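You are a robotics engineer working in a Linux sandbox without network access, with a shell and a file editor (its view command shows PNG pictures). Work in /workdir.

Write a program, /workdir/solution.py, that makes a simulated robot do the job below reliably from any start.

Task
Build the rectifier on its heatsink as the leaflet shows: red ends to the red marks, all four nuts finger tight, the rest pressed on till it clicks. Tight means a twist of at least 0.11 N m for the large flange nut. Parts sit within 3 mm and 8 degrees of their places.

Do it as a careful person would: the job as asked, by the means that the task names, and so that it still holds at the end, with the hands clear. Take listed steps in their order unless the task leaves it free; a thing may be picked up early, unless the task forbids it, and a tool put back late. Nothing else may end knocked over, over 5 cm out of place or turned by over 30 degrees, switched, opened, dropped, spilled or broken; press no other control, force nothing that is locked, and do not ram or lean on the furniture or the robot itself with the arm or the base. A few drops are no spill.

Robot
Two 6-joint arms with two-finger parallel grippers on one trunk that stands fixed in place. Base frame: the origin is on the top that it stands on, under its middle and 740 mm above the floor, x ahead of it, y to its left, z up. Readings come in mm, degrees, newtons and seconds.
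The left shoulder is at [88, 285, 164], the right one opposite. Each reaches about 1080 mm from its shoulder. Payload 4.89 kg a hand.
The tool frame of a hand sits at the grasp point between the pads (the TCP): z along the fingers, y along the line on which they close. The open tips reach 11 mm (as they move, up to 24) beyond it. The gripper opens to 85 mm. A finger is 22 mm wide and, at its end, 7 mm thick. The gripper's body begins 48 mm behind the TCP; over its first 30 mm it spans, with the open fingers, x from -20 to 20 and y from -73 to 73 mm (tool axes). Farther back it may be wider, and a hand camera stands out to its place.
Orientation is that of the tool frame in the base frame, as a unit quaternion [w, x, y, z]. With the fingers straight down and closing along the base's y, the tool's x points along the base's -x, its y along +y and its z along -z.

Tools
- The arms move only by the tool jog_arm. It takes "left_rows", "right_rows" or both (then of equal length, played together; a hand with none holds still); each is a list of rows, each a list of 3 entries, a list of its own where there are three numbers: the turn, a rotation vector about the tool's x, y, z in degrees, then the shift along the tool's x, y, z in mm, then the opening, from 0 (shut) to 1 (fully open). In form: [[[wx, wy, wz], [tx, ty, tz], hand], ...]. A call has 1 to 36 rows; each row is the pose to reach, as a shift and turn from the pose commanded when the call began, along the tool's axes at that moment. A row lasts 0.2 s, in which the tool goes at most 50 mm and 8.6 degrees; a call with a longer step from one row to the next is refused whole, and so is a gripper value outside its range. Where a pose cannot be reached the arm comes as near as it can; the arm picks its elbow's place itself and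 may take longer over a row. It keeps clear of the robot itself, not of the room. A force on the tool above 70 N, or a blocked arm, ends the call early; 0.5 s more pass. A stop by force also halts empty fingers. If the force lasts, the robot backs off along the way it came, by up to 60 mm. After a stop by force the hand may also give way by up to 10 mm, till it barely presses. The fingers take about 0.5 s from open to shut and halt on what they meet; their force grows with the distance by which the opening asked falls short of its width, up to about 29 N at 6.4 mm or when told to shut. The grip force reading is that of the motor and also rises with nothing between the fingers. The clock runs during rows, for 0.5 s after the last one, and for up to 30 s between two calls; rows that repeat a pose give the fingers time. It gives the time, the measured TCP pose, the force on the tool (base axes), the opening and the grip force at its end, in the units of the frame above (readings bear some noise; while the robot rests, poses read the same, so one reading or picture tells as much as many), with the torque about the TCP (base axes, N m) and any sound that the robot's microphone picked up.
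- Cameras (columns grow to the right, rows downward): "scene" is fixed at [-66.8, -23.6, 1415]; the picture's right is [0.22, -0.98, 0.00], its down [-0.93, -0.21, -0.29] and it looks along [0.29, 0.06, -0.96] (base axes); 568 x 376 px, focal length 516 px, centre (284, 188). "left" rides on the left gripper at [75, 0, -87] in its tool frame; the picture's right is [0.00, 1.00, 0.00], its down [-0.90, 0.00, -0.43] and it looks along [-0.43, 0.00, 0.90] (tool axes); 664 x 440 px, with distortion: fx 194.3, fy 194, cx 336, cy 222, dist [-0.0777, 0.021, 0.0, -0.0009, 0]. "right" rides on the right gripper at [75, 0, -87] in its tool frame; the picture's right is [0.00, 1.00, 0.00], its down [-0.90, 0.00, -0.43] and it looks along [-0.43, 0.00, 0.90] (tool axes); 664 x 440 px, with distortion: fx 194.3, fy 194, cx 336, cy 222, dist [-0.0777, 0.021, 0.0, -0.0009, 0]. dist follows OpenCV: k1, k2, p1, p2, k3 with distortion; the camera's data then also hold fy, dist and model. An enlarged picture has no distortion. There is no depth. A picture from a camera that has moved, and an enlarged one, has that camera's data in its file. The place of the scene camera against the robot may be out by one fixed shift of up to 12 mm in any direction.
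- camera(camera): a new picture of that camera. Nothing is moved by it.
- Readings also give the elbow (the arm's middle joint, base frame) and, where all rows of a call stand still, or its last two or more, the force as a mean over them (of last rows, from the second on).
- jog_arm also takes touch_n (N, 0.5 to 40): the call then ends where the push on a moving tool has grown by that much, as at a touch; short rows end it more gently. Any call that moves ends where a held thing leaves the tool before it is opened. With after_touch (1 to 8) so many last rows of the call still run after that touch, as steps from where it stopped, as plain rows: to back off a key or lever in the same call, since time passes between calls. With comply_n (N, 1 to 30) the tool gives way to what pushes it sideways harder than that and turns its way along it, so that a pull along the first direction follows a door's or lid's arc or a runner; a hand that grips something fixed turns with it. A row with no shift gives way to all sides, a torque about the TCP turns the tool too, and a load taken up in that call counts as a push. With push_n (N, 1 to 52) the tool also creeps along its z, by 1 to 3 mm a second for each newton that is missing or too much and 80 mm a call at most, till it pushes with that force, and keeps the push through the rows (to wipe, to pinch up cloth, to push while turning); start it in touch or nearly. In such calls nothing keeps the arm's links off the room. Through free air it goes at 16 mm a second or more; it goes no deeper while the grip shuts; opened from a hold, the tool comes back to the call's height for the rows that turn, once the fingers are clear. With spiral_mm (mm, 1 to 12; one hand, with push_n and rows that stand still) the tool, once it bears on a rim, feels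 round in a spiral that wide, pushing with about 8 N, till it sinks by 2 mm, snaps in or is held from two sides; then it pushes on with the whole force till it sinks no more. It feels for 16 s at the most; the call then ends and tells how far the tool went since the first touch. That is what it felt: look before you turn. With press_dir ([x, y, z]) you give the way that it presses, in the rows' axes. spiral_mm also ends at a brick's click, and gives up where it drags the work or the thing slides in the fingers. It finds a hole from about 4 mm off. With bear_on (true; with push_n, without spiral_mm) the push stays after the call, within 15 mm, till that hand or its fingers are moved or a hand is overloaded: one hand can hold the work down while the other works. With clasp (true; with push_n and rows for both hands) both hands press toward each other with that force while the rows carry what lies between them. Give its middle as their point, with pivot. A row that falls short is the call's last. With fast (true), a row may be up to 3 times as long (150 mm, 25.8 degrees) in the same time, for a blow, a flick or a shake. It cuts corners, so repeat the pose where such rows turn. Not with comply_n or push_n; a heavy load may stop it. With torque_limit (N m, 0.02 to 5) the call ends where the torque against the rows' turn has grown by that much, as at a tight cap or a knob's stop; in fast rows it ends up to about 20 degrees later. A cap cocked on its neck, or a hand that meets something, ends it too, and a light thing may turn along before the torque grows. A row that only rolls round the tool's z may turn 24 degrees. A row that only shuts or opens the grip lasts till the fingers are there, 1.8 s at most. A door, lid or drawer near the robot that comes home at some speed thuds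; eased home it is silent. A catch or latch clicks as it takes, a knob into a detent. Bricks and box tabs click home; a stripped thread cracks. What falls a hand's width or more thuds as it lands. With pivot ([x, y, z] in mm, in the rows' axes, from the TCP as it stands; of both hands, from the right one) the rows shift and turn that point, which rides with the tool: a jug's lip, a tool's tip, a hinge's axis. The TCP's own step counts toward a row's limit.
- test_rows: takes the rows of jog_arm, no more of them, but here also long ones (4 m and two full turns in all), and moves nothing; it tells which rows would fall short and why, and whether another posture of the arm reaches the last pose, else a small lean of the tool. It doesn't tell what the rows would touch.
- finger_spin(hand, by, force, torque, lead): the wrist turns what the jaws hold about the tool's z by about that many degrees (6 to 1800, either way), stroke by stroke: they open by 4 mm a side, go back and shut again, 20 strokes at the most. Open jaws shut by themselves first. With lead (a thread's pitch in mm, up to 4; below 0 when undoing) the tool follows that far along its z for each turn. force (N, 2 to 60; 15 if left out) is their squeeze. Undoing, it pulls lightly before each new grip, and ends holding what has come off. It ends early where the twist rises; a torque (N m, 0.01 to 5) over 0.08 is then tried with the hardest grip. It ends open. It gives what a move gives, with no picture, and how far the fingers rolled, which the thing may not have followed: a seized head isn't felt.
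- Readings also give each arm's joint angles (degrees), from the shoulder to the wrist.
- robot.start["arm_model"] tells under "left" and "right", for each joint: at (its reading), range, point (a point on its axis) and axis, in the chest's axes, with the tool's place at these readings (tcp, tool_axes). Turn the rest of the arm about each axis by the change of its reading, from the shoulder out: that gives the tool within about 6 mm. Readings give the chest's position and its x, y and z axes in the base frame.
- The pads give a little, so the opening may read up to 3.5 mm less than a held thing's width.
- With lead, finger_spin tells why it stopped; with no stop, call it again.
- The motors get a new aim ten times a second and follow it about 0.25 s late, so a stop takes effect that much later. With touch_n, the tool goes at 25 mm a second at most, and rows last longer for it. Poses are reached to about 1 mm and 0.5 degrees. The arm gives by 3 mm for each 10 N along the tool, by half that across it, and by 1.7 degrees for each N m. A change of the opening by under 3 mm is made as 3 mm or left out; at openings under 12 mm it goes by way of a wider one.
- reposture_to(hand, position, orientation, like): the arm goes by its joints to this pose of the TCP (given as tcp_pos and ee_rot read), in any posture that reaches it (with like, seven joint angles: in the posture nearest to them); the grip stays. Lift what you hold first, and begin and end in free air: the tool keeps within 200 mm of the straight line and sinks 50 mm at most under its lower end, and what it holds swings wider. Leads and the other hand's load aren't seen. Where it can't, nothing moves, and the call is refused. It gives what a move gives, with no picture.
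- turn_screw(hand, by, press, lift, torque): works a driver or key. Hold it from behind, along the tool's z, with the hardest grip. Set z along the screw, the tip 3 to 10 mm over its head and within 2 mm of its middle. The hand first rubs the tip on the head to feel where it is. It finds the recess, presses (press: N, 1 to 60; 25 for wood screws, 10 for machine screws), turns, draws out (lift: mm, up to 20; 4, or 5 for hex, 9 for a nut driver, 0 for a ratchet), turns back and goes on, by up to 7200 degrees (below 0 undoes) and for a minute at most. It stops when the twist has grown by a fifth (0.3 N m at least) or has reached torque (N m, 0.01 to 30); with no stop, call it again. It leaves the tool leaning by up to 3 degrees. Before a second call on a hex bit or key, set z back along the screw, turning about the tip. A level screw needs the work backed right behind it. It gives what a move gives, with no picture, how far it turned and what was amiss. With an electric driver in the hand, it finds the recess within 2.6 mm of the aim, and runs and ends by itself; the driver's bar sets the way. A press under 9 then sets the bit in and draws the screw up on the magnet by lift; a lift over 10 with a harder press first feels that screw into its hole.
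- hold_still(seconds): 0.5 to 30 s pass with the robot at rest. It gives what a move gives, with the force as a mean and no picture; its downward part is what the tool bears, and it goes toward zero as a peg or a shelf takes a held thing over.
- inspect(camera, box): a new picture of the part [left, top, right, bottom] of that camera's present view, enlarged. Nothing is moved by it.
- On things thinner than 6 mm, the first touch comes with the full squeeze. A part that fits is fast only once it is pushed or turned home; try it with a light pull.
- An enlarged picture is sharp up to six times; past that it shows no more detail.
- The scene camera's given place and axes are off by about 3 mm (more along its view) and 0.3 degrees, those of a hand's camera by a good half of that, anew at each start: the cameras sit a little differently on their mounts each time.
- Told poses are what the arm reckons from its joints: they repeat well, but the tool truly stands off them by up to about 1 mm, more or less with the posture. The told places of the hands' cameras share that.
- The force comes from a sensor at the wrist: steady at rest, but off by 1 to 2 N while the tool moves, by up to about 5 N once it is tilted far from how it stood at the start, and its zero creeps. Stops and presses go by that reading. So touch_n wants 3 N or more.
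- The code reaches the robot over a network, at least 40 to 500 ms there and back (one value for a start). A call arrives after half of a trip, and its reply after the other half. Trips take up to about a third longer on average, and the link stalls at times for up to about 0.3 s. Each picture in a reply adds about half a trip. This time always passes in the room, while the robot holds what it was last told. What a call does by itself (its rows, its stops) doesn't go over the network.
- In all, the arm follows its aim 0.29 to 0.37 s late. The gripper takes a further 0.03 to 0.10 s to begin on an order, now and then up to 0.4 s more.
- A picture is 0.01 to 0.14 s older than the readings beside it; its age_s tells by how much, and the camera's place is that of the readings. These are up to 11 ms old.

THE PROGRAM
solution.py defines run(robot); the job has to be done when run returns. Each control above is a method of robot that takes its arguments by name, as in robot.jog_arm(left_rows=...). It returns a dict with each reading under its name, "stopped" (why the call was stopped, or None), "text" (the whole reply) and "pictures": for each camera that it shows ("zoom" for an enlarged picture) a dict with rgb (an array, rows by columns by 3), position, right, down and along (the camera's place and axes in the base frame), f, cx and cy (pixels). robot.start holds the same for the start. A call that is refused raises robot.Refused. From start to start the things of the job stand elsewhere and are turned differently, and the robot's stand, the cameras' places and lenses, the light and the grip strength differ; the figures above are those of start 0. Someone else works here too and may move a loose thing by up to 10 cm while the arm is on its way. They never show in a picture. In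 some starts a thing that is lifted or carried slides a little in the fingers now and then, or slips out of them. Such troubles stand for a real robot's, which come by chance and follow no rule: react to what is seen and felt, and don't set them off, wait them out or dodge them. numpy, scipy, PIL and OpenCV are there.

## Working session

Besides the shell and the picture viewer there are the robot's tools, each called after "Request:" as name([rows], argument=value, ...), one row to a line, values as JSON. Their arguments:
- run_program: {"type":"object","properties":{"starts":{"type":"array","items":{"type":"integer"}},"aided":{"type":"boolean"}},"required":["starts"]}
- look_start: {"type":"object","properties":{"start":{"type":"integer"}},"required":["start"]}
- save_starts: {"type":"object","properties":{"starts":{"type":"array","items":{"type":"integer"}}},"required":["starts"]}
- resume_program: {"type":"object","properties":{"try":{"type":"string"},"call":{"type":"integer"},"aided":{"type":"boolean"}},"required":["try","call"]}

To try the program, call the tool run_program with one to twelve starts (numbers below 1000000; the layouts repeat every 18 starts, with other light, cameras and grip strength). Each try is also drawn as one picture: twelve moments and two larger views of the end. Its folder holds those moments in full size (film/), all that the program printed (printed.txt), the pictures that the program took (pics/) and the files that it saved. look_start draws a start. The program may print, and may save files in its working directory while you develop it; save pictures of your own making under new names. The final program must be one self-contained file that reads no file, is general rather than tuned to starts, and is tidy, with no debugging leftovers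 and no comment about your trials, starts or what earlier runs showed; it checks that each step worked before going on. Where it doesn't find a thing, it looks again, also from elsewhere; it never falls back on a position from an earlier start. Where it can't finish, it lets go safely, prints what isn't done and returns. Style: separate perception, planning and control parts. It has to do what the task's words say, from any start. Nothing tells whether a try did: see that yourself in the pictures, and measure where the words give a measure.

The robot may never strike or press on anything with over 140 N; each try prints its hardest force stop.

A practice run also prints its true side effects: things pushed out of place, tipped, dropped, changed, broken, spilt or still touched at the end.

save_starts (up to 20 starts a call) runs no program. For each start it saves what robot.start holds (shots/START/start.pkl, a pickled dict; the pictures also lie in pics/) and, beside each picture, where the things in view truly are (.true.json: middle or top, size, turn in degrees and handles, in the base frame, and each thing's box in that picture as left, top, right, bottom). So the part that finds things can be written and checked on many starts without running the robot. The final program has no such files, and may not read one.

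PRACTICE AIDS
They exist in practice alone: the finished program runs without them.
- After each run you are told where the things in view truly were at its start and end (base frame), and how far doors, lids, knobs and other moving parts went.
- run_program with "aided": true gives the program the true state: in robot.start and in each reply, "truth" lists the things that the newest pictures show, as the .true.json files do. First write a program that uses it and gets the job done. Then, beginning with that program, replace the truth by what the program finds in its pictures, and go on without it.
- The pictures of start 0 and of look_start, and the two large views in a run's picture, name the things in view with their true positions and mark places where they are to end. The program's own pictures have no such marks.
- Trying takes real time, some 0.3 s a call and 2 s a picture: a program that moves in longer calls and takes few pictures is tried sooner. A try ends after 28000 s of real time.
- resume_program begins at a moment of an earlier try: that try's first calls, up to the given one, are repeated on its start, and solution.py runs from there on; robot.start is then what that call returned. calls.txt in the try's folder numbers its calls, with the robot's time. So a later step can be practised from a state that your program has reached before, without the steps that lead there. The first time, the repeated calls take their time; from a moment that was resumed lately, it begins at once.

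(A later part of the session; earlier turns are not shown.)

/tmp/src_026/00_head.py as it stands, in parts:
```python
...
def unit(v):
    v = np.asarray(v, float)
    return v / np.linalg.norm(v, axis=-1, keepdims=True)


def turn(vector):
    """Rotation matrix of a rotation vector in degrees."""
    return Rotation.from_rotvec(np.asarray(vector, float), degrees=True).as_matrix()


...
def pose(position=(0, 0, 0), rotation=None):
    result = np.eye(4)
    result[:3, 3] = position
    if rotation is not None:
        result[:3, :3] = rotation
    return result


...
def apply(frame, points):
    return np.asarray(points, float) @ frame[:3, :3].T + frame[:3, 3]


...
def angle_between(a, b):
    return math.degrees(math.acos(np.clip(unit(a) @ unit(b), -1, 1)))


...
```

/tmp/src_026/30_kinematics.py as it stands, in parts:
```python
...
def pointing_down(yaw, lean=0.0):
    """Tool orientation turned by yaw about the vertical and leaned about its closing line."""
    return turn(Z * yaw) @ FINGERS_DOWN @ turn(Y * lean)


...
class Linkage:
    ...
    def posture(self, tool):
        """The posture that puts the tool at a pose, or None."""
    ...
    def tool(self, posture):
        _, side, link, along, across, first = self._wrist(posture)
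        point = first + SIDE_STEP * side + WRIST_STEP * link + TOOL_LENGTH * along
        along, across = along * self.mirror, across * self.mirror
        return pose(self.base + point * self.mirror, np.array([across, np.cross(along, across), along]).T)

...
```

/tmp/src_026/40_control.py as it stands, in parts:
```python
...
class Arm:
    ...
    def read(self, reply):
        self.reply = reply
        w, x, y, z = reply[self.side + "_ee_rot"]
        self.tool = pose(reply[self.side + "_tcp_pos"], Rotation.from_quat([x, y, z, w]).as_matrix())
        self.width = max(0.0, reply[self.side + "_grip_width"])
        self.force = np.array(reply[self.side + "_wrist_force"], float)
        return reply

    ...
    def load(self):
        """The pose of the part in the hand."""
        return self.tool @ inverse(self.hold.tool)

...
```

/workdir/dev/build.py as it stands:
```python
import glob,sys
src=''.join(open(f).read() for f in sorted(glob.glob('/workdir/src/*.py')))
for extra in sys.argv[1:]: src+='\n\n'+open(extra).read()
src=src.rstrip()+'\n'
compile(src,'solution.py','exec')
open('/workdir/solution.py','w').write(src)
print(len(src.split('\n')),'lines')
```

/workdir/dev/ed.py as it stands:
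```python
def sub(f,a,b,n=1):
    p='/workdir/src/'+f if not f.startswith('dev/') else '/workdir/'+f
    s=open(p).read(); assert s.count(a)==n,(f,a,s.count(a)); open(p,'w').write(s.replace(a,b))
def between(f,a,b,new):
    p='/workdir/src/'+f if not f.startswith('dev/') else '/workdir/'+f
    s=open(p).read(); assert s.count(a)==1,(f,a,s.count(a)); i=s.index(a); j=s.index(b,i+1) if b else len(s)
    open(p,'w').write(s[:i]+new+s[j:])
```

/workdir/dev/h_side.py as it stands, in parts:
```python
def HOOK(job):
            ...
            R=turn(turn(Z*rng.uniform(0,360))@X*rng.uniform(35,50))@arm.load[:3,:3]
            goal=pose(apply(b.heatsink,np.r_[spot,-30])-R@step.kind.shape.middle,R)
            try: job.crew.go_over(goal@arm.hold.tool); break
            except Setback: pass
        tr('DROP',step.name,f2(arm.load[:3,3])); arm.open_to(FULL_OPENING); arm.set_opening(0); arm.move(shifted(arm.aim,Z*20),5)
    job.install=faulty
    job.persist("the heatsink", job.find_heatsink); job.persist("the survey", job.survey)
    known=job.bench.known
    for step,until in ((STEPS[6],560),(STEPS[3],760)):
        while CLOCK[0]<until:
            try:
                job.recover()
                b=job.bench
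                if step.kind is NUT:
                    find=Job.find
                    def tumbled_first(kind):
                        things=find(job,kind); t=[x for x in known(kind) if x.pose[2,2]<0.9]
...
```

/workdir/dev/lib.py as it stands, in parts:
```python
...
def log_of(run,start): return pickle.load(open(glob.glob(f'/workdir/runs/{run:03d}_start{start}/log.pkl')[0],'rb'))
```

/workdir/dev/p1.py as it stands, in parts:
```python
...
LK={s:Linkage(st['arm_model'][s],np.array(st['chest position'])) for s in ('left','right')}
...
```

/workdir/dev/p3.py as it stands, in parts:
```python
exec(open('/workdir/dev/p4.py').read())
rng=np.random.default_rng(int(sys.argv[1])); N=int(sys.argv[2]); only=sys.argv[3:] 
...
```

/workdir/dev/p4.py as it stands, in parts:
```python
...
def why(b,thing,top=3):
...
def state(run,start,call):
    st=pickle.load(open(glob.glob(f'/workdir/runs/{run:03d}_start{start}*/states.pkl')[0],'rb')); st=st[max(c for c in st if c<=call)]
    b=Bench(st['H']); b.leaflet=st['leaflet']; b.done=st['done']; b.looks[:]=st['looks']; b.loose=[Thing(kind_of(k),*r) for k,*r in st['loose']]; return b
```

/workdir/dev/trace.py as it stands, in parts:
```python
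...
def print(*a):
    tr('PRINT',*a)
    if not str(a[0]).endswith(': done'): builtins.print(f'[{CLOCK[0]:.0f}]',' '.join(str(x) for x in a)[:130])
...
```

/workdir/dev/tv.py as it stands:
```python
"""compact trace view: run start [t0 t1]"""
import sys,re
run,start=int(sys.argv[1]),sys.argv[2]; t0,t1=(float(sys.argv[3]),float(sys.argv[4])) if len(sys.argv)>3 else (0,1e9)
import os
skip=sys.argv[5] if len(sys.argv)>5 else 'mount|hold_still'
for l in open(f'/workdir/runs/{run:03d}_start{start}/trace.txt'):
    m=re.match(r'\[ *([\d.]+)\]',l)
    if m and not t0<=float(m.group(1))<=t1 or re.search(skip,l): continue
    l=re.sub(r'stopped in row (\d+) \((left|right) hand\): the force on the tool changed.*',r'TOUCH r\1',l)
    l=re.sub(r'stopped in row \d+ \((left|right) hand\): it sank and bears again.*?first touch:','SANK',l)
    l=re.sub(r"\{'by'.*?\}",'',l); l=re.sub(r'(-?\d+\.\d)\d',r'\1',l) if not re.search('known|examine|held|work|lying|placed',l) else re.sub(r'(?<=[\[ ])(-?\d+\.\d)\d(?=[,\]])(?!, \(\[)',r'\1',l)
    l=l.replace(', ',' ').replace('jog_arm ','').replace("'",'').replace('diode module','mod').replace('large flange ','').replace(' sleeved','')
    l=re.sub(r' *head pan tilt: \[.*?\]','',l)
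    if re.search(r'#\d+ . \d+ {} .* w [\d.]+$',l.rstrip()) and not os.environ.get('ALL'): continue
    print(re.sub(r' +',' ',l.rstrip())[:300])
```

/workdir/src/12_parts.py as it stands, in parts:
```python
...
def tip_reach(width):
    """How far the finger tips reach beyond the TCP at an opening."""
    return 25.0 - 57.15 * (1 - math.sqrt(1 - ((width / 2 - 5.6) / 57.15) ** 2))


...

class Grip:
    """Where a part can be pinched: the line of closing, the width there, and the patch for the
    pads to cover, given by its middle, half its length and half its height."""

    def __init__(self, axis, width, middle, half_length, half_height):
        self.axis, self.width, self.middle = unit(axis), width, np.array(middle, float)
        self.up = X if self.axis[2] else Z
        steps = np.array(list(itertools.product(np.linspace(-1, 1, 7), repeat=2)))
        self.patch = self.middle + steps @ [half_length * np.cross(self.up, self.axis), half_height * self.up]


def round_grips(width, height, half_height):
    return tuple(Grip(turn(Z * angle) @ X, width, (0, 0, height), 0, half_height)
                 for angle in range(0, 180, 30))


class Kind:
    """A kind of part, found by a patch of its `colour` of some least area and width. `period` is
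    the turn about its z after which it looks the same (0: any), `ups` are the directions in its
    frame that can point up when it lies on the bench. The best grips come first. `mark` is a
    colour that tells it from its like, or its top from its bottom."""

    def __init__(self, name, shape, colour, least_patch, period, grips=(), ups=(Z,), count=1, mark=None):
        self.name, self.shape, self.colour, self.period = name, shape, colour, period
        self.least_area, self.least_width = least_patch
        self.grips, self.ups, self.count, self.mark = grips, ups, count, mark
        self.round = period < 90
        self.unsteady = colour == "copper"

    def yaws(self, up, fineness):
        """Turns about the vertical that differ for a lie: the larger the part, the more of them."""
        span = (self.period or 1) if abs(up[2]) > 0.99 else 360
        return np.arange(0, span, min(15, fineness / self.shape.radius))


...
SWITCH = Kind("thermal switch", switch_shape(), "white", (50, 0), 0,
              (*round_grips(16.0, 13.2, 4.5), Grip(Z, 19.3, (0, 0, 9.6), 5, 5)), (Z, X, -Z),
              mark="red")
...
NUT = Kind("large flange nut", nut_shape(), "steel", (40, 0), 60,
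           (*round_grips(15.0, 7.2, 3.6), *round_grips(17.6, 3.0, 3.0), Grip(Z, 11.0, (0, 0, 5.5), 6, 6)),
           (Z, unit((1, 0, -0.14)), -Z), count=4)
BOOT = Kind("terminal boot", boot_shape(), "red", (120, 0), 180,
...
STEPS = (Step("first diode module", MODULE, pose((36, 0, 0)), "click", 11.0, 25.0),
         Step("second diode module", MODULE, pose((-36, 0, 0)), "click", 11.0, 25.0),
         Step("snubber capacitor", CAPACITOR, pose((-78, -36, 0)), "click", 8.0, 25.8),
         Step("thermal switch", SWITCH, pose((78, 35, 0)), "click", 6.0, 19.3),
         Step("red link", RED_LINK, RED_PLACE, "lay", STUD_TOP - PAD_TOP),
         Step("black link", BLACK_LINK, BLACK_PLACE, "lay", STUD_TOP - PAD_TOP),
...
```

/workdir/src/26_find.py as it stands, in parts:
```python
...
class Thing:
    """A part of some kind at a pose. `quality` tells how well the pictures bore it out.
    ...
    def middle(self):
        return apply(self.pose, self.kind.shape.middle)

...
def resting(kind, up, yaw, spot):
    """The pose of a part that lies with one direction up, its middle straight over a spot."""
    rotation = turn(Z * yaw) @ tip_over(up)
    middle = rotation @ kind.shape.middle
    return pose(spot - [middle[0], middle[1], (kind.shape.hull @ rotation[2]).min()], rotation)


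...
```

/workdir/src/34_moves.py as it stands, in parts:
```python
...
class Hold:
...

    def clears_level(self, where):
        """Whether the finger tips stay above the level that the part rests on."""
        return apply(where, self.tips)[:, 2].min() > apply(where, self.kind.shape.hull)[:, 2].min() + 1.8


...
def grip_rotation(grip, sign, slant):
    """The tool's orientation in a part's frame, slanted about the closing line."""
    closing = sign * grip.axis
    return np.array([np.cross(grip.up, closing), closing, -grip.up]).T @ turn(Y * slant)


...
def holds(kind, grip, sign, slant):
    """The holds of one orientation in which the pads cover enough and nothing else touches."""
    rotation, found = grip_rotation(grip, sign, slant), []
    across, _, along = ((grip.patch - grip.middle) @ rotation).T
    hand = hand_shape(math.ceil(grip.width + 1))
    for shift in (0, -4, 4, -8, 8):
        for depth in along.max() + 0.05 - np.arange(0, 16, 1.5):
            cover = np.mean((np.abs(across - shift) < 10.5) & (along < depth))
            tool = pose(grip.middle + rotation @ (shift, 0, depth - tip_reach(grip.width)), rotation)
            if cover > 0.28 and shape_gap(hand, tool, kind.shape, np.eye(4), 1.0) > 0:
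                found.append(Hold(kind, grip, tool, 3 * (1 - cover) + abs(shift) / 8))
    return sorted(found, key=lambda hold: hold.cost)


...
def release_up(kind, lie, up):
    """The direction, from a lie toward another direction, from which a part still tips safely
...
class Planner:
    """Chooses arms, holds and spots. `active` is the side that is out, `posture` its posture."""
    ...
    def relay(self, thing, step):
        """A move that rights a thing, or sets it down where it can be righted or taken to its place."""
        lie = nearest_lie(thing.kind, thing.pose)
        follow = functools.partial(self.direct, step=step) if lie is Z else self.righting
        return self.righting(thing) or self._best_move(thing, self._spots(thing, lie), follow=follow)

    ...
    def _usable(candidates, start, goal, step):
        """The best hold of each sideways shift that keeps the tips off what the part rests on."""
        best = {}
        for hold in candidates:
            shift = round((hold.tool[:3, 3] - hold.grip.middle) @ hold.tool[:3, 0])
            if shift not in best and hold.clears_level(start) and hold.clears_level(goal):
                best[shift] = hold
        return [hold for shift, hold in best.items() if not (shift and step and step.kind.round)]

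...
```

View /workdir/v/b.png

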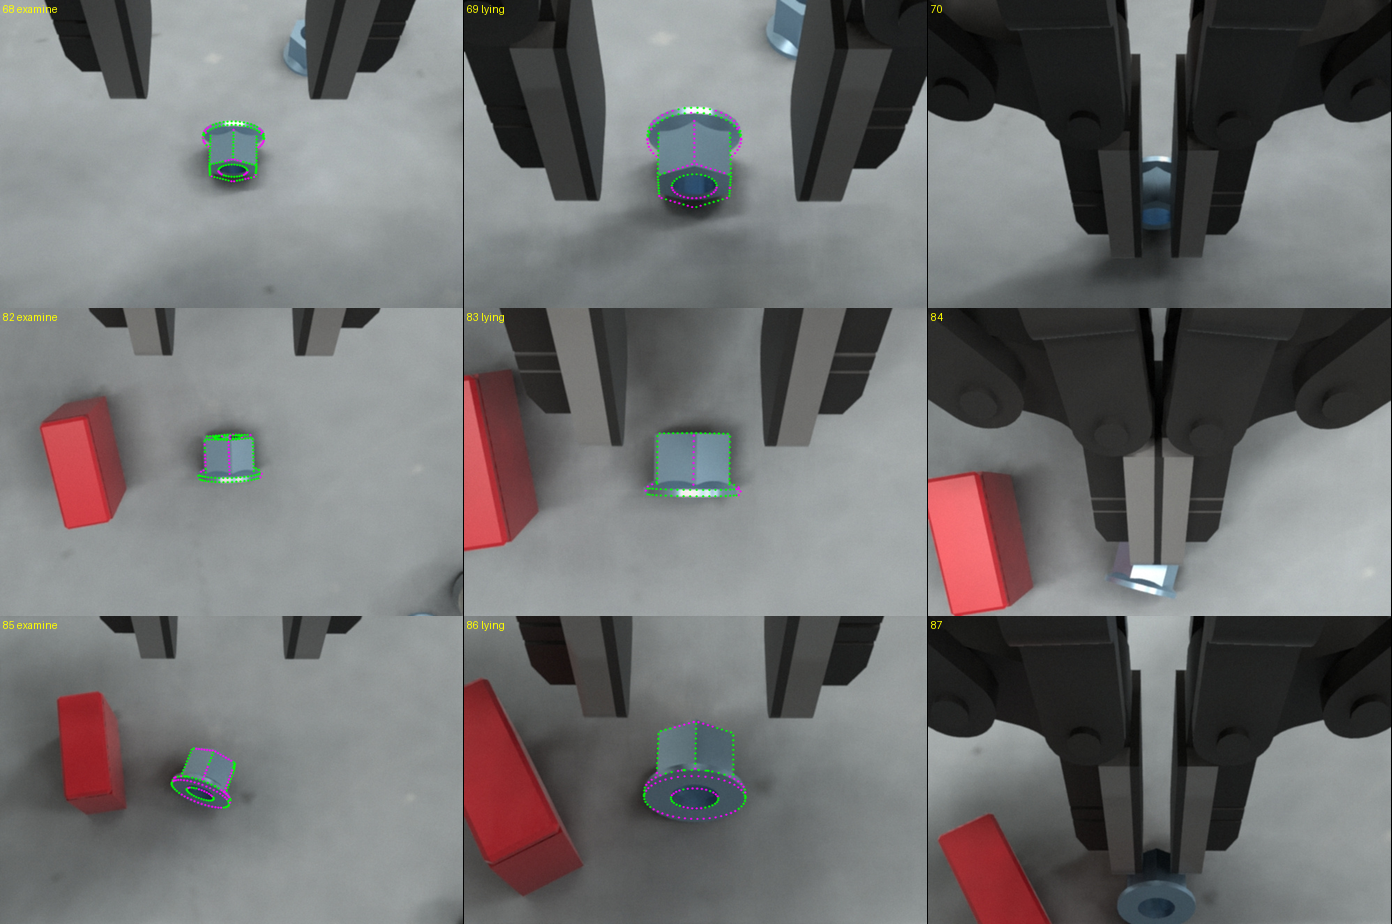

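View /workdir/v/a.png

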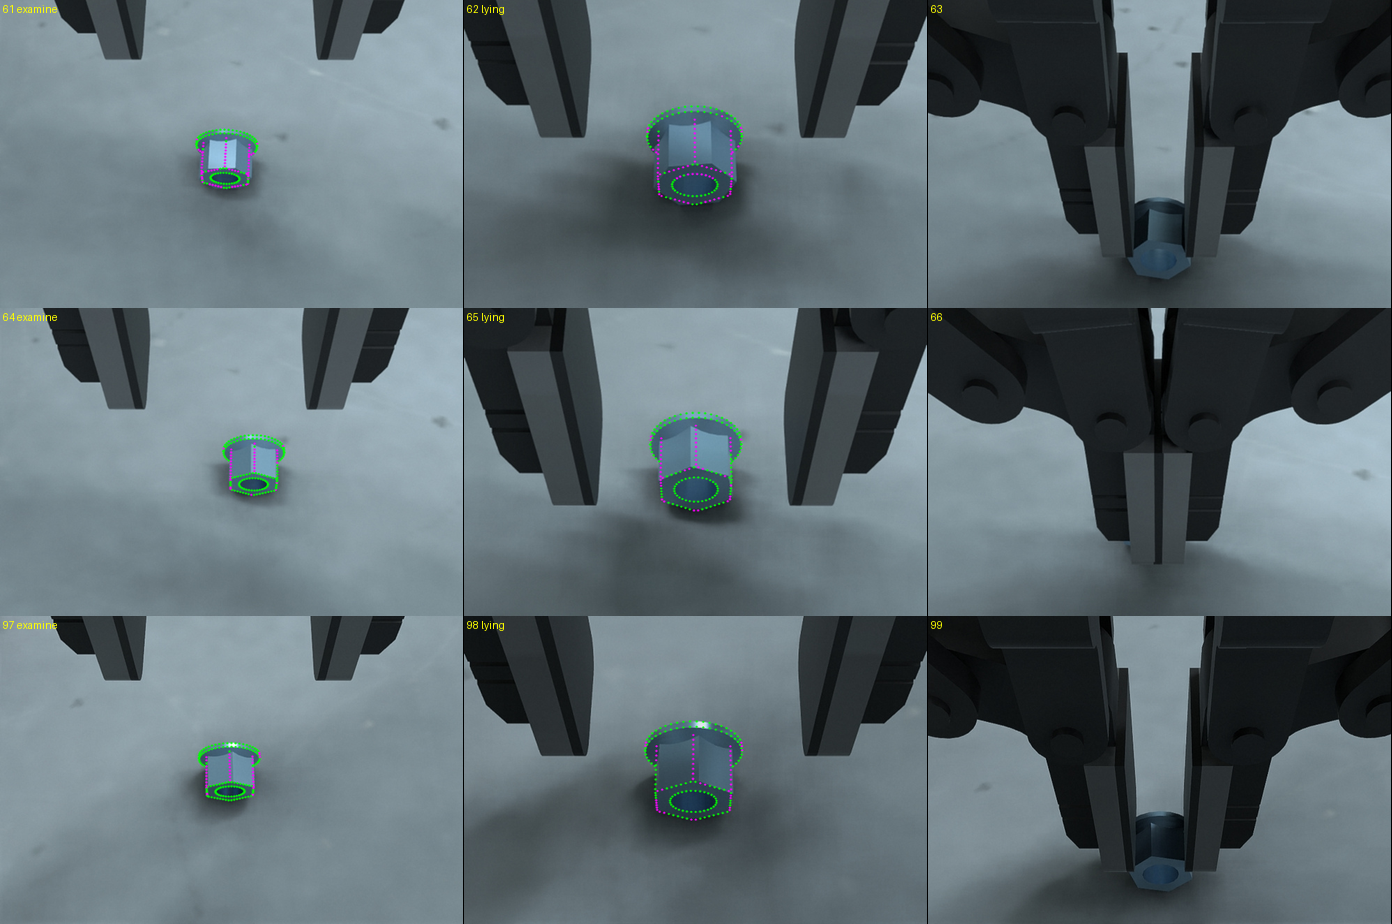

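```bash
cd /workdir; python3 dev/tv.py 027 82 160 235 | cut -c1-260; python3 - <<'E'
exec(open('/workdir/dev/lib.py').read())
L=log_of(27,82); print([t['centre'] for t in L[95]['truth'] if 'nut' in t['name']])
E
python3 dev/tv.py 027 73 245 272 | cut -c1-260; python3 dev/tv.py 027 74 322 400 | cut -c1-260
```

```text
[ 160.8] lying 79 0.93 ([-0.0 0.2 -0.0] [-0.0 -0.0 -0.1])
[ 163.5] #145 r 4 {touch_n: 7.0} [429.7 25.2 28.6] F [0.0 -0.3 0.8] w 30.8
[ 164.7] CLOSED 80 w 14.8 [-0.2 -0.9 0.8]
[ 166.2] held 81 0.94 ([0.0 -0.0 -0.2] [0.0 0.0 -0.0])
[ 169.0] DROP nut 1 [203.3 -15.7 63.8]
[ 171.9] PRINT the part has left the fingers
[ 171.9] == attempt nut 1 after call 152
[ 175.1] plan view 82 right [276.0 -215.2 389.7] 0 [ 35. -315.] [576. 185.] 4
[ 175.1] known swit0.76@402,-152 modu0.87@390,432 rest0.94@332,335 red0.89@179,293 blac0.87@422,341 modu0.85@415,164 nut0.91@293,180 capa0.80@455,-230 sens0.89@332,-286 boot0.90@218,-244 nut0.89@450,-107 nut0.82@223,-63t98 nut0.85@311,-253 leaflet [515.8 35.3]
[ 175.1] move nut 1 nut [223.3 -62.7 8.2] right park 0 grip 9 open 25 cost 9.1 lean 7 [331.6 -138.4 8.7]
[ 183.1] examine 87 nut [223.3 -62.7 8.2] (0.7 ([-1.3 -0.8 0.0] [0.0 -0.0 -4.4]) up [0.9 -0.0 -0.1])
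[ 186.0] work 88 1.0 106 ([-0.1 -0.2 0.0] [-0.0 0.0 0.0]) [315.4 25.2 45.7]
[ 187.6] work 89 1.0 70 ([-0.6 -0.0 -0.0] [0.0 -0.0 0.1]) [314.9 25.3 45.6]
[ 187.6] SEARCH [88 89] nut [223.3 -62.7 8.2] ([222.5 -62.2 8.1] up [0.7 0.6 -0.0])
[ 187.6] == attempt nut 1 after call 164
[ 187.6] PRINT no way to take the nut
[ 187.6] == attempt nut 1 after call 164
[ 200.3] plan view 90 right [165.5 -94.6 390.1] 0 [ -4. -415.] [436. 185.] 6
[ 200.3] known swit0.76@402,-152 modu0.87@390,432 rest0.94@332,335 red0.89@179,293 blac0.87@422,341 modu0.85@415,164 nut0.91@293,180 capa0.80@455,-230 nut0.89@450,-107 sens0.89@333,-286 boot0.90@218,-244 nut0.89@311,-253 nut0.68@222,-62t98 leaflet [515.8 35.3]
[ 200.3] move nut 1 nut [222.4 -61.8 8.2] right park 0 grip 9 open 29 cost 10.0 lean 7 [331.6 -138.4 8.7]
[ 209.4] examine 97 nut [222.4 -61.8 8.2] (0.7 ([-0.6 -1.5 0.0] [0.0 -0.0 -8.0]) up [0.9 -0.0 -0.1])
[ 212.1] work 98 0.58 105 ([-0.5 -0.1 -0.0] [0.0 0.0 0.0]) [315.0 25.2 45.6]
[ 213.7] work 99 0.98 106 ([-0.4 -0.2 -0.0] [0.0 -0.0 0.0]) [315.1 25.2 45.6]
[ 213.7] SEARCH [98 99] nut [222.4 -61.8 8.2] ([222.5 -62.2 7.3] up [0.7 0.6 -0.0])
[ 213.7] == attempt nut 1 after call 178
[ 213.7] PRINT no way to take the nut
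[ 213.7] == attempt nut 1 after call 178
[ 226.8] plan view 100 right [165.3 -214.8 389.1] 0 [ 55. -215.] [375. 105.] 4
[ 226.8] known swit0.76@402,-152 modu0.87@390,432 rest0.94@332,335 red0.89@179,293 blac0.87@422,341 modu0.85@415,164 nut0.91@293,180 capa0.80@455,-230 nut0.89@450,-107 sens0.89@333,-286 boot0.90@218,-244 nut0.89@311,-253 nut0.62@223,-63t98 leaflet [515.8 35.3]
[ 231.3] work 105 0.89 1024 ([-0.7 -0.5 0.4] [0.0 0.0 0.1]) [314.8 24.8 46.1]
[ 233.1] work 106 0.92 1005 ([-0.9 -0.6 -0.0] [0.0 -0.0 0.0]) [314.6 24.8 45.6]
[ 233.1] SEARCH [105 106] nut [315.5 25.4 57.6] ([222.3 -62.2 7.2] up [0.9 -0.3 -0.1])
[ 233.1] PRINT no way to take the nut
[ 233.1] == attempt nut 1 after call 188
[[310.0, -253.0, 6.0], [222.0, -62.0, 8.0], [449.0, -107.0, 6.0], [292.0, 179.0, 6.0]]
[ 247.4] lying 89 0.49 ([-0.2 0.0 -0.0] [0.0 0.0 0.2])
[ 250.3] #191 l 3 {touch_n: 7.0} [351.1 -219.4 28.1] F [-0.6 -0.5 0.1] w 21.9
[ 251.6] CLOSED 90 w 7.5 [0.3 -1.0 6.1]
[ 253.6] PRINT the fingers did not close on the nut
[ 254.9] == attempt nut 1 after call 195
[ 254.9] move nut 1 nut [337.9 -205.8 8.2] right park 0 grip 3 open 22 cost 15.9 lean 8 [391.6 -133.9 6.0]
[ 260.9] PRINT the left arm fell short of its pose
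[ 260.9] == attempt nut 1 after call 196
[ 260.9] move nut 1 nut [337.9 -205.8 8.2] right park 0 grip 3 open 22 cost 16.1 lean 23 [392.7 -136.6 6.0]
[ 267.3] examine 91 nut [337.9 -205.8 8.2] (0.73 ([-0.8 1.3 0.0] [-0.0 0.0 3.5]) up [0.9 0.0 -0.1])
[ 267.3] move nut 1 nut [337.0 -204.4 8.2] right park 0 grip 3 open 22 cost 15.8 lean 23 [392.7 -136.6 6.0]
[ 271.4] lying 92 0.54 ([0.5 -0.3 -0.0] [0.0 0.0 -1.7])
[ 329.1] work 140 0.9 1007 ([-0.5 -0.9 -0.5] [-0.0 -0.0 -0.0]) [316.1 24.4 45.3]
[ 330.9] work 141 0.93 997 ([-0.2 -0.9 -0.3] [0.0 -0.0 -0.1]) [316.4 24.5 45.6]
[ 330.9] SEARCH [140 141] nut [316.6 25.4 57.9] ([298.1 150.4 5.5] up [0.0 0.0 -1.0])
[ 330.9] move nut 1 nut [298.1 150.4 5.5] left park 0 grip 8 open 25 cost 21.3 lean 15 [351.7 -194.6 11.8]
[ 341.5] move nut 1 nut [298.1 150.4 5.5] left park 0 grip 8 open 25 cost 21.1 lean 15 [351.7 -194.6 11.8]
[ 343.8] lying 142 0.94 ([-1.5 -0.0 -0.6] [0.0 -0.1 0.4])
[ 346.4] #310 l 3 {touch_n: 7.0} [308.3 161.9 33.9] F [-0.3 0.9 -0.4] w 24.8 TOUCH r3
[ 346.4] PRINT the fingers met something beside the nut
[ 347.8] == attempt nut 1 after call 311
[ 350.7] plan view 143 left [385.9 24.5 389.8] 0 [ 97. -395.] [477. 505.] 8
[ 350.7] known boot0.96@423,-165 nut0.90@267,-118 nut0.92@259,-138 swit0.73@493,-71 blac0.86@491,231 capa0.83@467,-17 nut0.90@352,-263 red0.88@228,361 modu0.88@127,73 modu0.88@283,283 rest0.93@412,258 sens0.86@154,-276 nut0.95@298,149t180 leaflet [534.6 25.3] 
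[ 350.7] move nut 1 nut [298.0 149.3 5.4] left park 0 grip 8 open 29 cost 17.0 lean 15 [351.7 -194.6 11.8]
[ 358.7] examine 152 nut [298.0 149.3 5.4] (0.9 ([-1.3 1.2 -0.0] [-0.0 -0.0 1.1]) up [-0.0 0.0 -1.0])
[ 358.7] move nut 1 nut [296.7 150.5 5.4] left park 0 grip 8 open 34 cost 16.2 lean 15 [353.2 -138.0 11.7]
[ 361.9] lying 153 0.99 ([-0.2 -0.1 -0.0] [-0.0 -0.0 0.2])
[ 364.4] #328 l 3 {touch_n: 7.0} [303.6 163.0 31.4] F [-0.3 -0.3 0.3] w 34.0
[ 365.7] CLOSED 154 w 0.0 [-7.2 5.7 12.9]
[ 368.0] PRINT the fingers did not close on the nut
[ 369.1] == attempt nut 1 after call 332
[ 369.1] move nut 1 nut [296.5 150.3 5.4] right park 0 grip 8 open 34 cost 17.0 lean 15 [433.2 88.8 11.6]
[ 378.9] examine 155 nut [296.5 150.3 5.4] None
[ 383.0] work 156 0.92 191 ([-1.5 -0.5 -0.0] [-0.0 -0.0 0.0]) [315.1 24.9 45.8]
[ 384.6] work 157 0.99 156 ([-1.4 -0.0 -0.0] [-0.0 -0.0 -0.0]) [315.2 25.3 45.8]
[ 384.6] SEARCH [156 157] nut [296.5 150.3 5.4] ([297.4 145.3 5.5] up [-0.0 -0.0 -1.0])
[ 384.6] == attempt nut 1 after call 340
[ 384.6] move nut 1 nut [297.4 145.3 5.5] right park 0 grip 6 open 34 cost 4.6 lean 0 [436.6 85.3 10.8]
[ 394.8] move nut 1 nut [297.4 145.3 5.5] right park 0 grip 6 open 34 cost 4.1 lean 0 [436.6 85.3 10.8]
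```

```bash
cd /workdir; python3 - <<'E'
exec(open('dev/ed.py').read())
between('12_parts.py','class Grip:','class Kind:','''class Grip:
    """Where a part can be pinched: the line of closing, the width there, and the patch for the
    pads, given by its middle, half its length and half its height. They `cover` that much of it."""

    def __init__(self, axis, width, middle, half_length, half_height, cover=0.28):
        self.axis, self.width, self.middle, self.cover = unit(axis), width, np.array(middle, float), cover
        self.up = X if self.axis[2] else Z
        steps = np.array(list(itertools.product(np.linspace(-1, 1, 7), repeat=2)))
        self.patch = self.middle + steps @ [half_length * np.cross(self.up, self.axis), half_height * self.up]


def round_grips(width, height, half_height, cover):
    return tuple(Grip(turn(Z * angle) @ X, width, (0, 0, height), 4.0, half_height, cover)
                 for angle in range(0, 180, 30))


''')
sub('12_parts.py','round_grips(16.0, 13.2, 4.5)','round_grips(16.0, 13.2, 4.5, 0.55)')
sub('12_parts.py','''(*round_grips(15.0, 7.2, 3.6), *round_grips(17.6, 3.0, 3.0), Grip(Z, 11.0, (0, 0, 5.5), 6, 6)),
           (Z, unit((1, 0, -0.14)), -Z), count=4)''','''(*round_grips(15.0, 7.2, 3.6, 0.6), *round_grips(17.6, 0.5, 5.0, 0.85),
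            Grip(Z, 11.0, (0, 0, 5.5), 6, 6, 0.5)),
           (Z, unit((1, 0, -0.14)), unit((0, 1, -0.23)), -Z), count=4)''')
sub('34_moves.py','if cover > 0.28 and','if cover > grip.cover and')
E
cat dev/p3.py; cat > dev/p6.py <<'E'
exec(open('/workdir/dev/p4.py').read())
b=state(27,82,164); t=[t for t in b.loose if t.kind is NUT and abs(t.middle[0]-222)<5]
st=pickle.load(open('/workdir/runs/027_start82/states.pkl','rb')); print(sorted(st)[:12])
L=log_of(27,82); d=[d for n,d in L[88]['calls'] if n=='stray'][0]
t=Thing(NUT,d['pose'],stray=True); b.loose.append(t); why(b,t,5); print(t.pose)
P=Planner(b,LK,'right',LK['right'].posture(pose((275,-60,390),pointing_down(0))))
m=P.relay(t,STEPS[6]); print(m and (m.cost,NUT.grips.index(m.hold.grip),m.opening,m.goal))
E
python3 dev/p6.py
```

```text
exec(open('/workdir/dev/p4.py').read())
rng=np.random.default_rng(int(sys.argv[1])); N=int(sys.argv[2]); only=sys.argv[3:] 
for kind in KINDS:
    if not kind.grips or kind is BLACK_LINK or only and kind.name.split()[-1] not in only: continue
    for up in kind.ups:
        res=[]; t0=time.time()
        for trial in range(N):
            b=layout(int(rng.choice([1,3,0,4,13]))); b.done=[i for i,s in enumerate(STEPS) if s.kind is kind][0]; step=STEPS[b.done]
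            gone=[s.kind for s in STEPS[:b.done]]+[kind]; b.loose=[t for t in b.loose if t.kind not in gone]
            while True:
                spot=apply(b.heatsink,np.r_[rng.uniform(-260,260),rng.uniform(-170,140),-46])
                w=resting(kind,up,rng.uniform(0,360),spot)
                if all(shape_gap(kind.shape,w,s,p,3)>1 for s,p in b.obstacles()) and np.linalg.norm(np.abs(spot[:2])-(88,285))>130: break
            t=Thing(kind,w); b.loose.append(t); first=apply(inverse(b.heatsink),t.middle).round()[:2]
            for k in range(5):
                P=Planner(b,LK,'right',LK['right'].posture(pose((275,-60,390),pointing_down(0))))
                if P.direct(t,step): res.append(str(k)); break
                m=P.relay(t,step)
                if not m: res.append(f'X{k}@{first.tolist()}'); why(b,t,2); break
                u=settled(kind,m.goal[2,:3]); ax=np.cross(m.goal[:3,:3]@u,Z); w=m.goal.copy(); w[:3,:3]=turn(unit(ax+1e-9)*angle_between(m.goal[:3,:3]@u,Z))@w[:3,:3]; u=nearest_lie(kind,w); ax=np.cross(w[:3,:3]@u,Z); w[:3,:3]=turn(unit(ax+1e-9)*angle_between(w[:3,:3]@u,Z))@w[:3,:3]; w[2,3]-=apply(w,kind.shape.hull)[:,2].min(); t.pose=w
            else: res.append('loop')
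        print(kind.name,np.round(up,2),' '.join(res),f'{time.time()-t0:.0f}s',flush=True)
[36, 49, 69, 93, 116, 131, 152, 164, 178, 188, 198, 222]
   heatsink [316.  25.] thing [223. -62.   8.] -48 69 ok 0
      -2.8 left 12 1 0 [ 57.  34.  60. 257.  53.] -0.8 0 38
      -2.8 right 12 1 0 [309.  34.  78. 195.  53.] -0.8 0 38
      -2.8 right 12 -1 0 [309.  34.  43. 195.  53.] -0.8 0 38
      -3.8 left 12 1 30 [ 60.  59. 121. 239.  53.] -1.8 0 9
      -3.8 right 12 1 30 [314.  59. 109. 301.  53.] -1.8 0 9
[[ -0.34   0.53   0.77 218.31]
 [  0.51  -0.59   0.63 -65.74]
 [  0.79   0.61  -0.07   8.56]
 [  0.     0.     0.     1.  ]]
None
```

```bash
cd /workdir; (timeout 500 python3 dev/p3.py 1 6 nut > /tmp/a.txt 2>&1 & timeout 500 python3 dev/p3.py 2 6 switch > /tmp/b.txt 2>&1; wait); cat /tmp/a.txt /tmp/b.txt | cut -c1-160; sed -i 's/((STEPS\[6\],560),(STEPS\[3\],760))/((STEPS[6],600),(STEPS[3],700))/' dev/h_side.py; python3 dev/build.py dev/trace.py dev/h_side.py
```

```text
large flange nut [0. 0. 1.] 0 1 0 0 0 0 5s
large flange nut [ 0.99  0.   -0.14] 1 1 1 1 1 2 5s
   heatsink [317. 225.] thing [346. 482.   8.] 169 30 ok 4
      5.0 left 0 1 -120 [180. 208.  95. 309.  53.] 7.0 0 17
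      5.0 left 0 1 -105 [227. 158.  36. 268.  34.] 7.0 0 2
   heatsink [314. -77.] thing [ 231. -252.    7.] -13 58 ok 46
      5.0 left 0 1 -120 [ 41.  81. 100.  63.  53.] 7.0 0 17
      5.0 left 0 1 -105 [ 47.  93. 115.  79.  53.] 7.0 0 2
   heatsink [317. 225.] thing [446.  67.   8.] -36 66 ok 57
      5.0 left 0 1 -120 [160. 180. 120. 306.  42.] 7.0 0 17
      5.0 right 0 1 -120 [160. 172.  97. 264.  42.] 7.0 0 17
   heatsink [317. 225.] thing [424. 235.   8.] 62 66 ok 26
      5.0 left 12 -1 -90 [133. 172. 130. 320.  53.] 7.0 0 13
      5.0 left 12 -1 -90 [136. 172. 130. 319.  53.] 7.0 0 13
   heatsink [315. 125.] thing [353. 372.   7.] -119 49 ok 45
      5.0 left 0 1 -120 [192. 182.  73. 289.  53.] 7.0 0 17
      5.0 left 0 1 -105 [202. 157.  40. 288.  53.] 7.0 0 2
   heatsink [315. 125.] thing [419. -45.   7.] 148 59 ok 53
      5.0 right 0 1 -120 [111. 177. 133. 308.  53.] 7.0 0 17
      5.0 right 0 1 -105 [150. 188. 119. 298.  53.] 7.0 0 2
large flange nut [ 0.    0.97 -0.22] X0@[-256.0, 30.0] X0@[175.0, -83.0] X0@[159.0, 129.0] X0@[-9.0, 107.0] X0@[-247.0, 39.0] X0@[170.0, 105.0] 58s
large flange nut [-0. -0. -1.] 2 2 3 2 2 3 16s
thermal switch [0. 0. 1.] 0 0 0 0 0 0 1s
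   heatsink [317. 225.] thing [152. 426.   9.] 30 98 ok 0
      -26.9 left 6 1 45 [238. 206. -21. 292.  39.] 7.0 0 45
      -26.9 left 6 -1 -45 [238. 206. -21. 292.  39.] 7.0 0 45
thermal switch [1. 0. 0.] 1 1 1 1 X0@[-201.0, -164.0] 1 5s
   heatsink [262. -24.] thing [380.  55.   8.] 132 151 ok 96
      5.0 left 3 1 75 [132. 191.  98. 283.  53.] 7.0 0 18
      5.0 left 3 1 75 [133. 193.  98. 284.  53.] 7.0 0 18
thermal switch [-0. -0. -1.] 2 3 3 3 X2@[12.0, -168.0] 2 29s
2828 lines
```

```bash
cd /workdir; cat > dev/p7.py <<'E'
exec(open('/workdir/dev/lib.py').read())
for kind,up,gi in ((NUT,NUT.ups[1],3),(NUT,NUT.ups[2],0),(NUT,NUT.ups[1],9),(SWITCH,X,3)):
    g=kind.grips[gi]; g.cover=0.28
    A=resting(kind,up,0,np.zeros(3)); ru=release_up(kind,Z,up); B=resting(kind,ru,0,np.zeros(3))
    print(kind.name,up.round(2),'grip',gi,'release tilt',round(angle_between(ru,Z)))
    for slant in range(-180,180,15):
        R=grip_rotation(g,1,slant); la,lb=(angle_between(T[:3,:3]@R[:,2],-Z) for T in (A,B))
        if max(la,lb)>52.5: continue
        out=[]
        for h in Planner._usable(holds(kind,g,1,slant),A,B,None):
            sh=(h.tool[:3,3]-g.middle)@h.tool[:3,0]; depth=(apply(h.tool,Z*tip_reach(g.width))-g.middle)@h.tool[:3,2]
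            out.append(f'sh{sh:.0f} d{depth:.1f} c{1-(h.cost-abs(sh)/8)/3:.2f}')
        print('  slant',slant,'lean',round(la),round(lb),out)
E
python3 dev/p7.py
```

```text
large flange nut [ 0.99  0.   -0.14] grip 3 release tilt 45
  slant 60 lean 38 15 ['sh-0 d-0.7 c0.39', 'sh-4 d-0.7 c0.39', 'sh-8 d-0.7 c0.37']
  slant 75 lean 23 30 ['sh0 d-1.2 c0.37', 'sh4 d-1.2 c0.37', 'sh-8 d-1.2 c0.33', 'sh8 d-1.2 c0.29']
  slant 90 lean 8 45 ['sh8 d2.6 c0.61']
large flange nut [ 0.    0.97 -0.22] grip 0 release tilt 45
  slant -90 lean 13 45 ['sh-8 d1.1 c0.49']
  slant -75 lean 28 30 ['sh-0 d-1.2 c0.37', 'sh-4 d-1.2 c0.37', 'sh8 d-1.2 c0.33']
  slant -60 lean 43 15 ['sh0 d-0.7 c0.39', 'sh4 d-0.7 c0.39', 'sh8 d-0.7 c0.37']
large flange nut [ 0.99  0.   -0.14] grip 9 release tilt 45
  slant 60 lean 38 15 ['sh-0 d1.5 c0.69', 'sh-4 d1.5 c0.69', 'sh4 d-1.5 c0.31', 'sh-8 d0.0 c0.37']
  slant 75 lean 23 30 ['sh4 d2.2 c0.76', 'sh0 d-0.8 c0.43', 'sh8 d0.7 c0.43']
  slant 90 lean 8 45 ['sh4 d1.0 c0.57', 'sh8 d4.1 c0.71', 'sh0 d-1.9 c0.29']
thermal switch [1. 0. 0.] grip 3 release tilt 20
  slant 45 lean 45 25 ['sh-4 d3.1 c0.84', 'sh-0 d0.1 c0.51', 'sh-8 d6.1 c0.80']
  slant 60 lean 30 40 ['sh-4 d4.3 c0.94', 'sh-0 d1.3 c0.67', 'sh4 d-0.2 c0.47', 'sh-8 d2.8 c0.59']
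```

```bash
cd /workdir; python3 - <<'E'
exec(open('dev/ed.py').read())
sub('34_moves.py','''    def clears_level(self, where):
        """Whether the finger tips stay above the level that the part rests on."""
        return apply(where, self.tips)[:, 2].min() > apply(where, self.kind.shape.hull)[:, 2].min() + 1.8
''','''    def tip_height(self, where):
        """How far the finger tips are above the level that the part rests on."""
        return apply(where, self.tips)[:, 2].min() - apply(where, self.kind.shape.hull)[:, 2].min()
''')
sub('34_moves.py','''        """The best hold of each sideways shift that keeps the tips off what the part rests on."""
        best = {}''','''        """The best hold of each sideways shift that keeps the tips off what the part rests on.
        Where it is only set down on the bench, they may touch that a little before it does."""
        best, least = {}, 1.8 if step else -2.0''')
sub('34_moves.py','hold.clears_level(start) and hold.clears_level(goal)','hold.tip_height(start) > 1.8 and hold.tip_height(goal) > least')
E
python3 dev/p7.py;  (timeout 500 python3 dev/p3.py 1 6 nut > /tmp/a.txt 2>&1 & timeout 500 python3 dev/p3.py 2 6 switch > /tmp/b.txt 2>&1; wait); cat /tmp/a.txt /tmp/b.txt | cut -c1-160; python3 dev/p6.py | tail -5
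```

```text
large flange nut [ 0.99  0.   -0.14] grip 3 release tilt 45
  slant 60 lean 38 15 ['sh-0 d-0.7 c0.39', 'sh-4 d-0.7 c0.39', 'sh-8 d-0.7 c0.37']
  slant 75 lean 23 30 ['sh0 d-1.2 c0.37', 'sh4 d-1.2 c0.37', 'sh-8 d-1.2 c0.33', 'sh8 d-1.2 c0.29']
  slant 90 lean 8 45 ['sh8 d2.6 c0.61']
large flange nut [ 0.    0.97 -0.22] grip 0 release tilt 45
  slant -90 lean 13 45 ['sh-8 d1.1 c0.49']
  slant -75 lean 28 30 ['sh-0 d-1.2 c0.37', 'sh-4 d-1.2 c0.37', 'sh8 d-1.2 c0.33']
  slant -60 lean 43 15 ['sh0 d-0.7 c0.39', 'sh4 d-0.7 c0.39', 'sh8 d-0.7 c0.37']
large flange nut [ 0.99  0.   -0.14] grip 9 release tilt 45
  slant 60 lean 38 15 ['sh-4 d4.5 c0.94', 'sh-0 d1.5 c0.69', 'sh-8 d3.0 c0.59', 'sh4 d-1.5 c0.31']
  slant 75 lean 23 30 ['sh0 d3.7 c0.90', 'sh-4 d2.2 c0.76', 'sh4 d2.2 c0.76', 'sh8 d0.7 c0.43', 'sh-8 d-0.8 c0.29']
  slant 90 lean 8 45 ['sh4 d4.0 c1.00', 'sh0 d2.6 c0.71', 'sh8 d4.1 c0.71', 'sh-4 d-0.4 c0.43']
thermal switch [1. 0. 0.] grip 3 release tilt 20
  slant 45 lean 45 25 ['sh-4 d3.1 c0.84', 'sh-0 d0.1 c0.51', 'sh-8 d6.1 c0.80']
  slant 60 lean 30 40 ['sh-4 d4.3 c0.94', 'sh-0 d1.3 c0.67', 'sh-8 d5.8 c0.76', 'sh4 d-0.2 c0.47']
large flange nut [0. 0. 1.] 0 1 0 0 0 0 5s
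large flange nut [ 0.99  0.   -0.14] 1 1 1 1 1 2 6s
large flange nut [ 0.    0.97 -0.22] 2 1 1 1 1 1 5s
large flange nut [-0. -0. -1.] 2 2 3 2 2 3 15s
thermal switch [0. 0. 1.] 0 0 0 0 0 0 0s
   heatsink [317. 225.] thing [152. 426.   9.] 30 98 ok 0
      -26.9 left 6 1 45 [238. 206. -21. 292.  39.] 7.0 0 45
      -26.9 left 6 -1 -45 [238. 206. -21. 292.  39.] 7.0 0 45
thermal switch [1. 0. 0.] 1 1 1 1 X0@[-201.0, -164.0] 1 5s
thermal switch [-0. -0. -1.] 2 3 2 2 3 2 17s
[[ -0.34   0.53   0.77 218.31]
 [  0.51  -0.59   0.63 -65.74]
 [  0.79   0.61  -0.07   8.56]
 [  0.     0.     0.     1.  ]]
None
```

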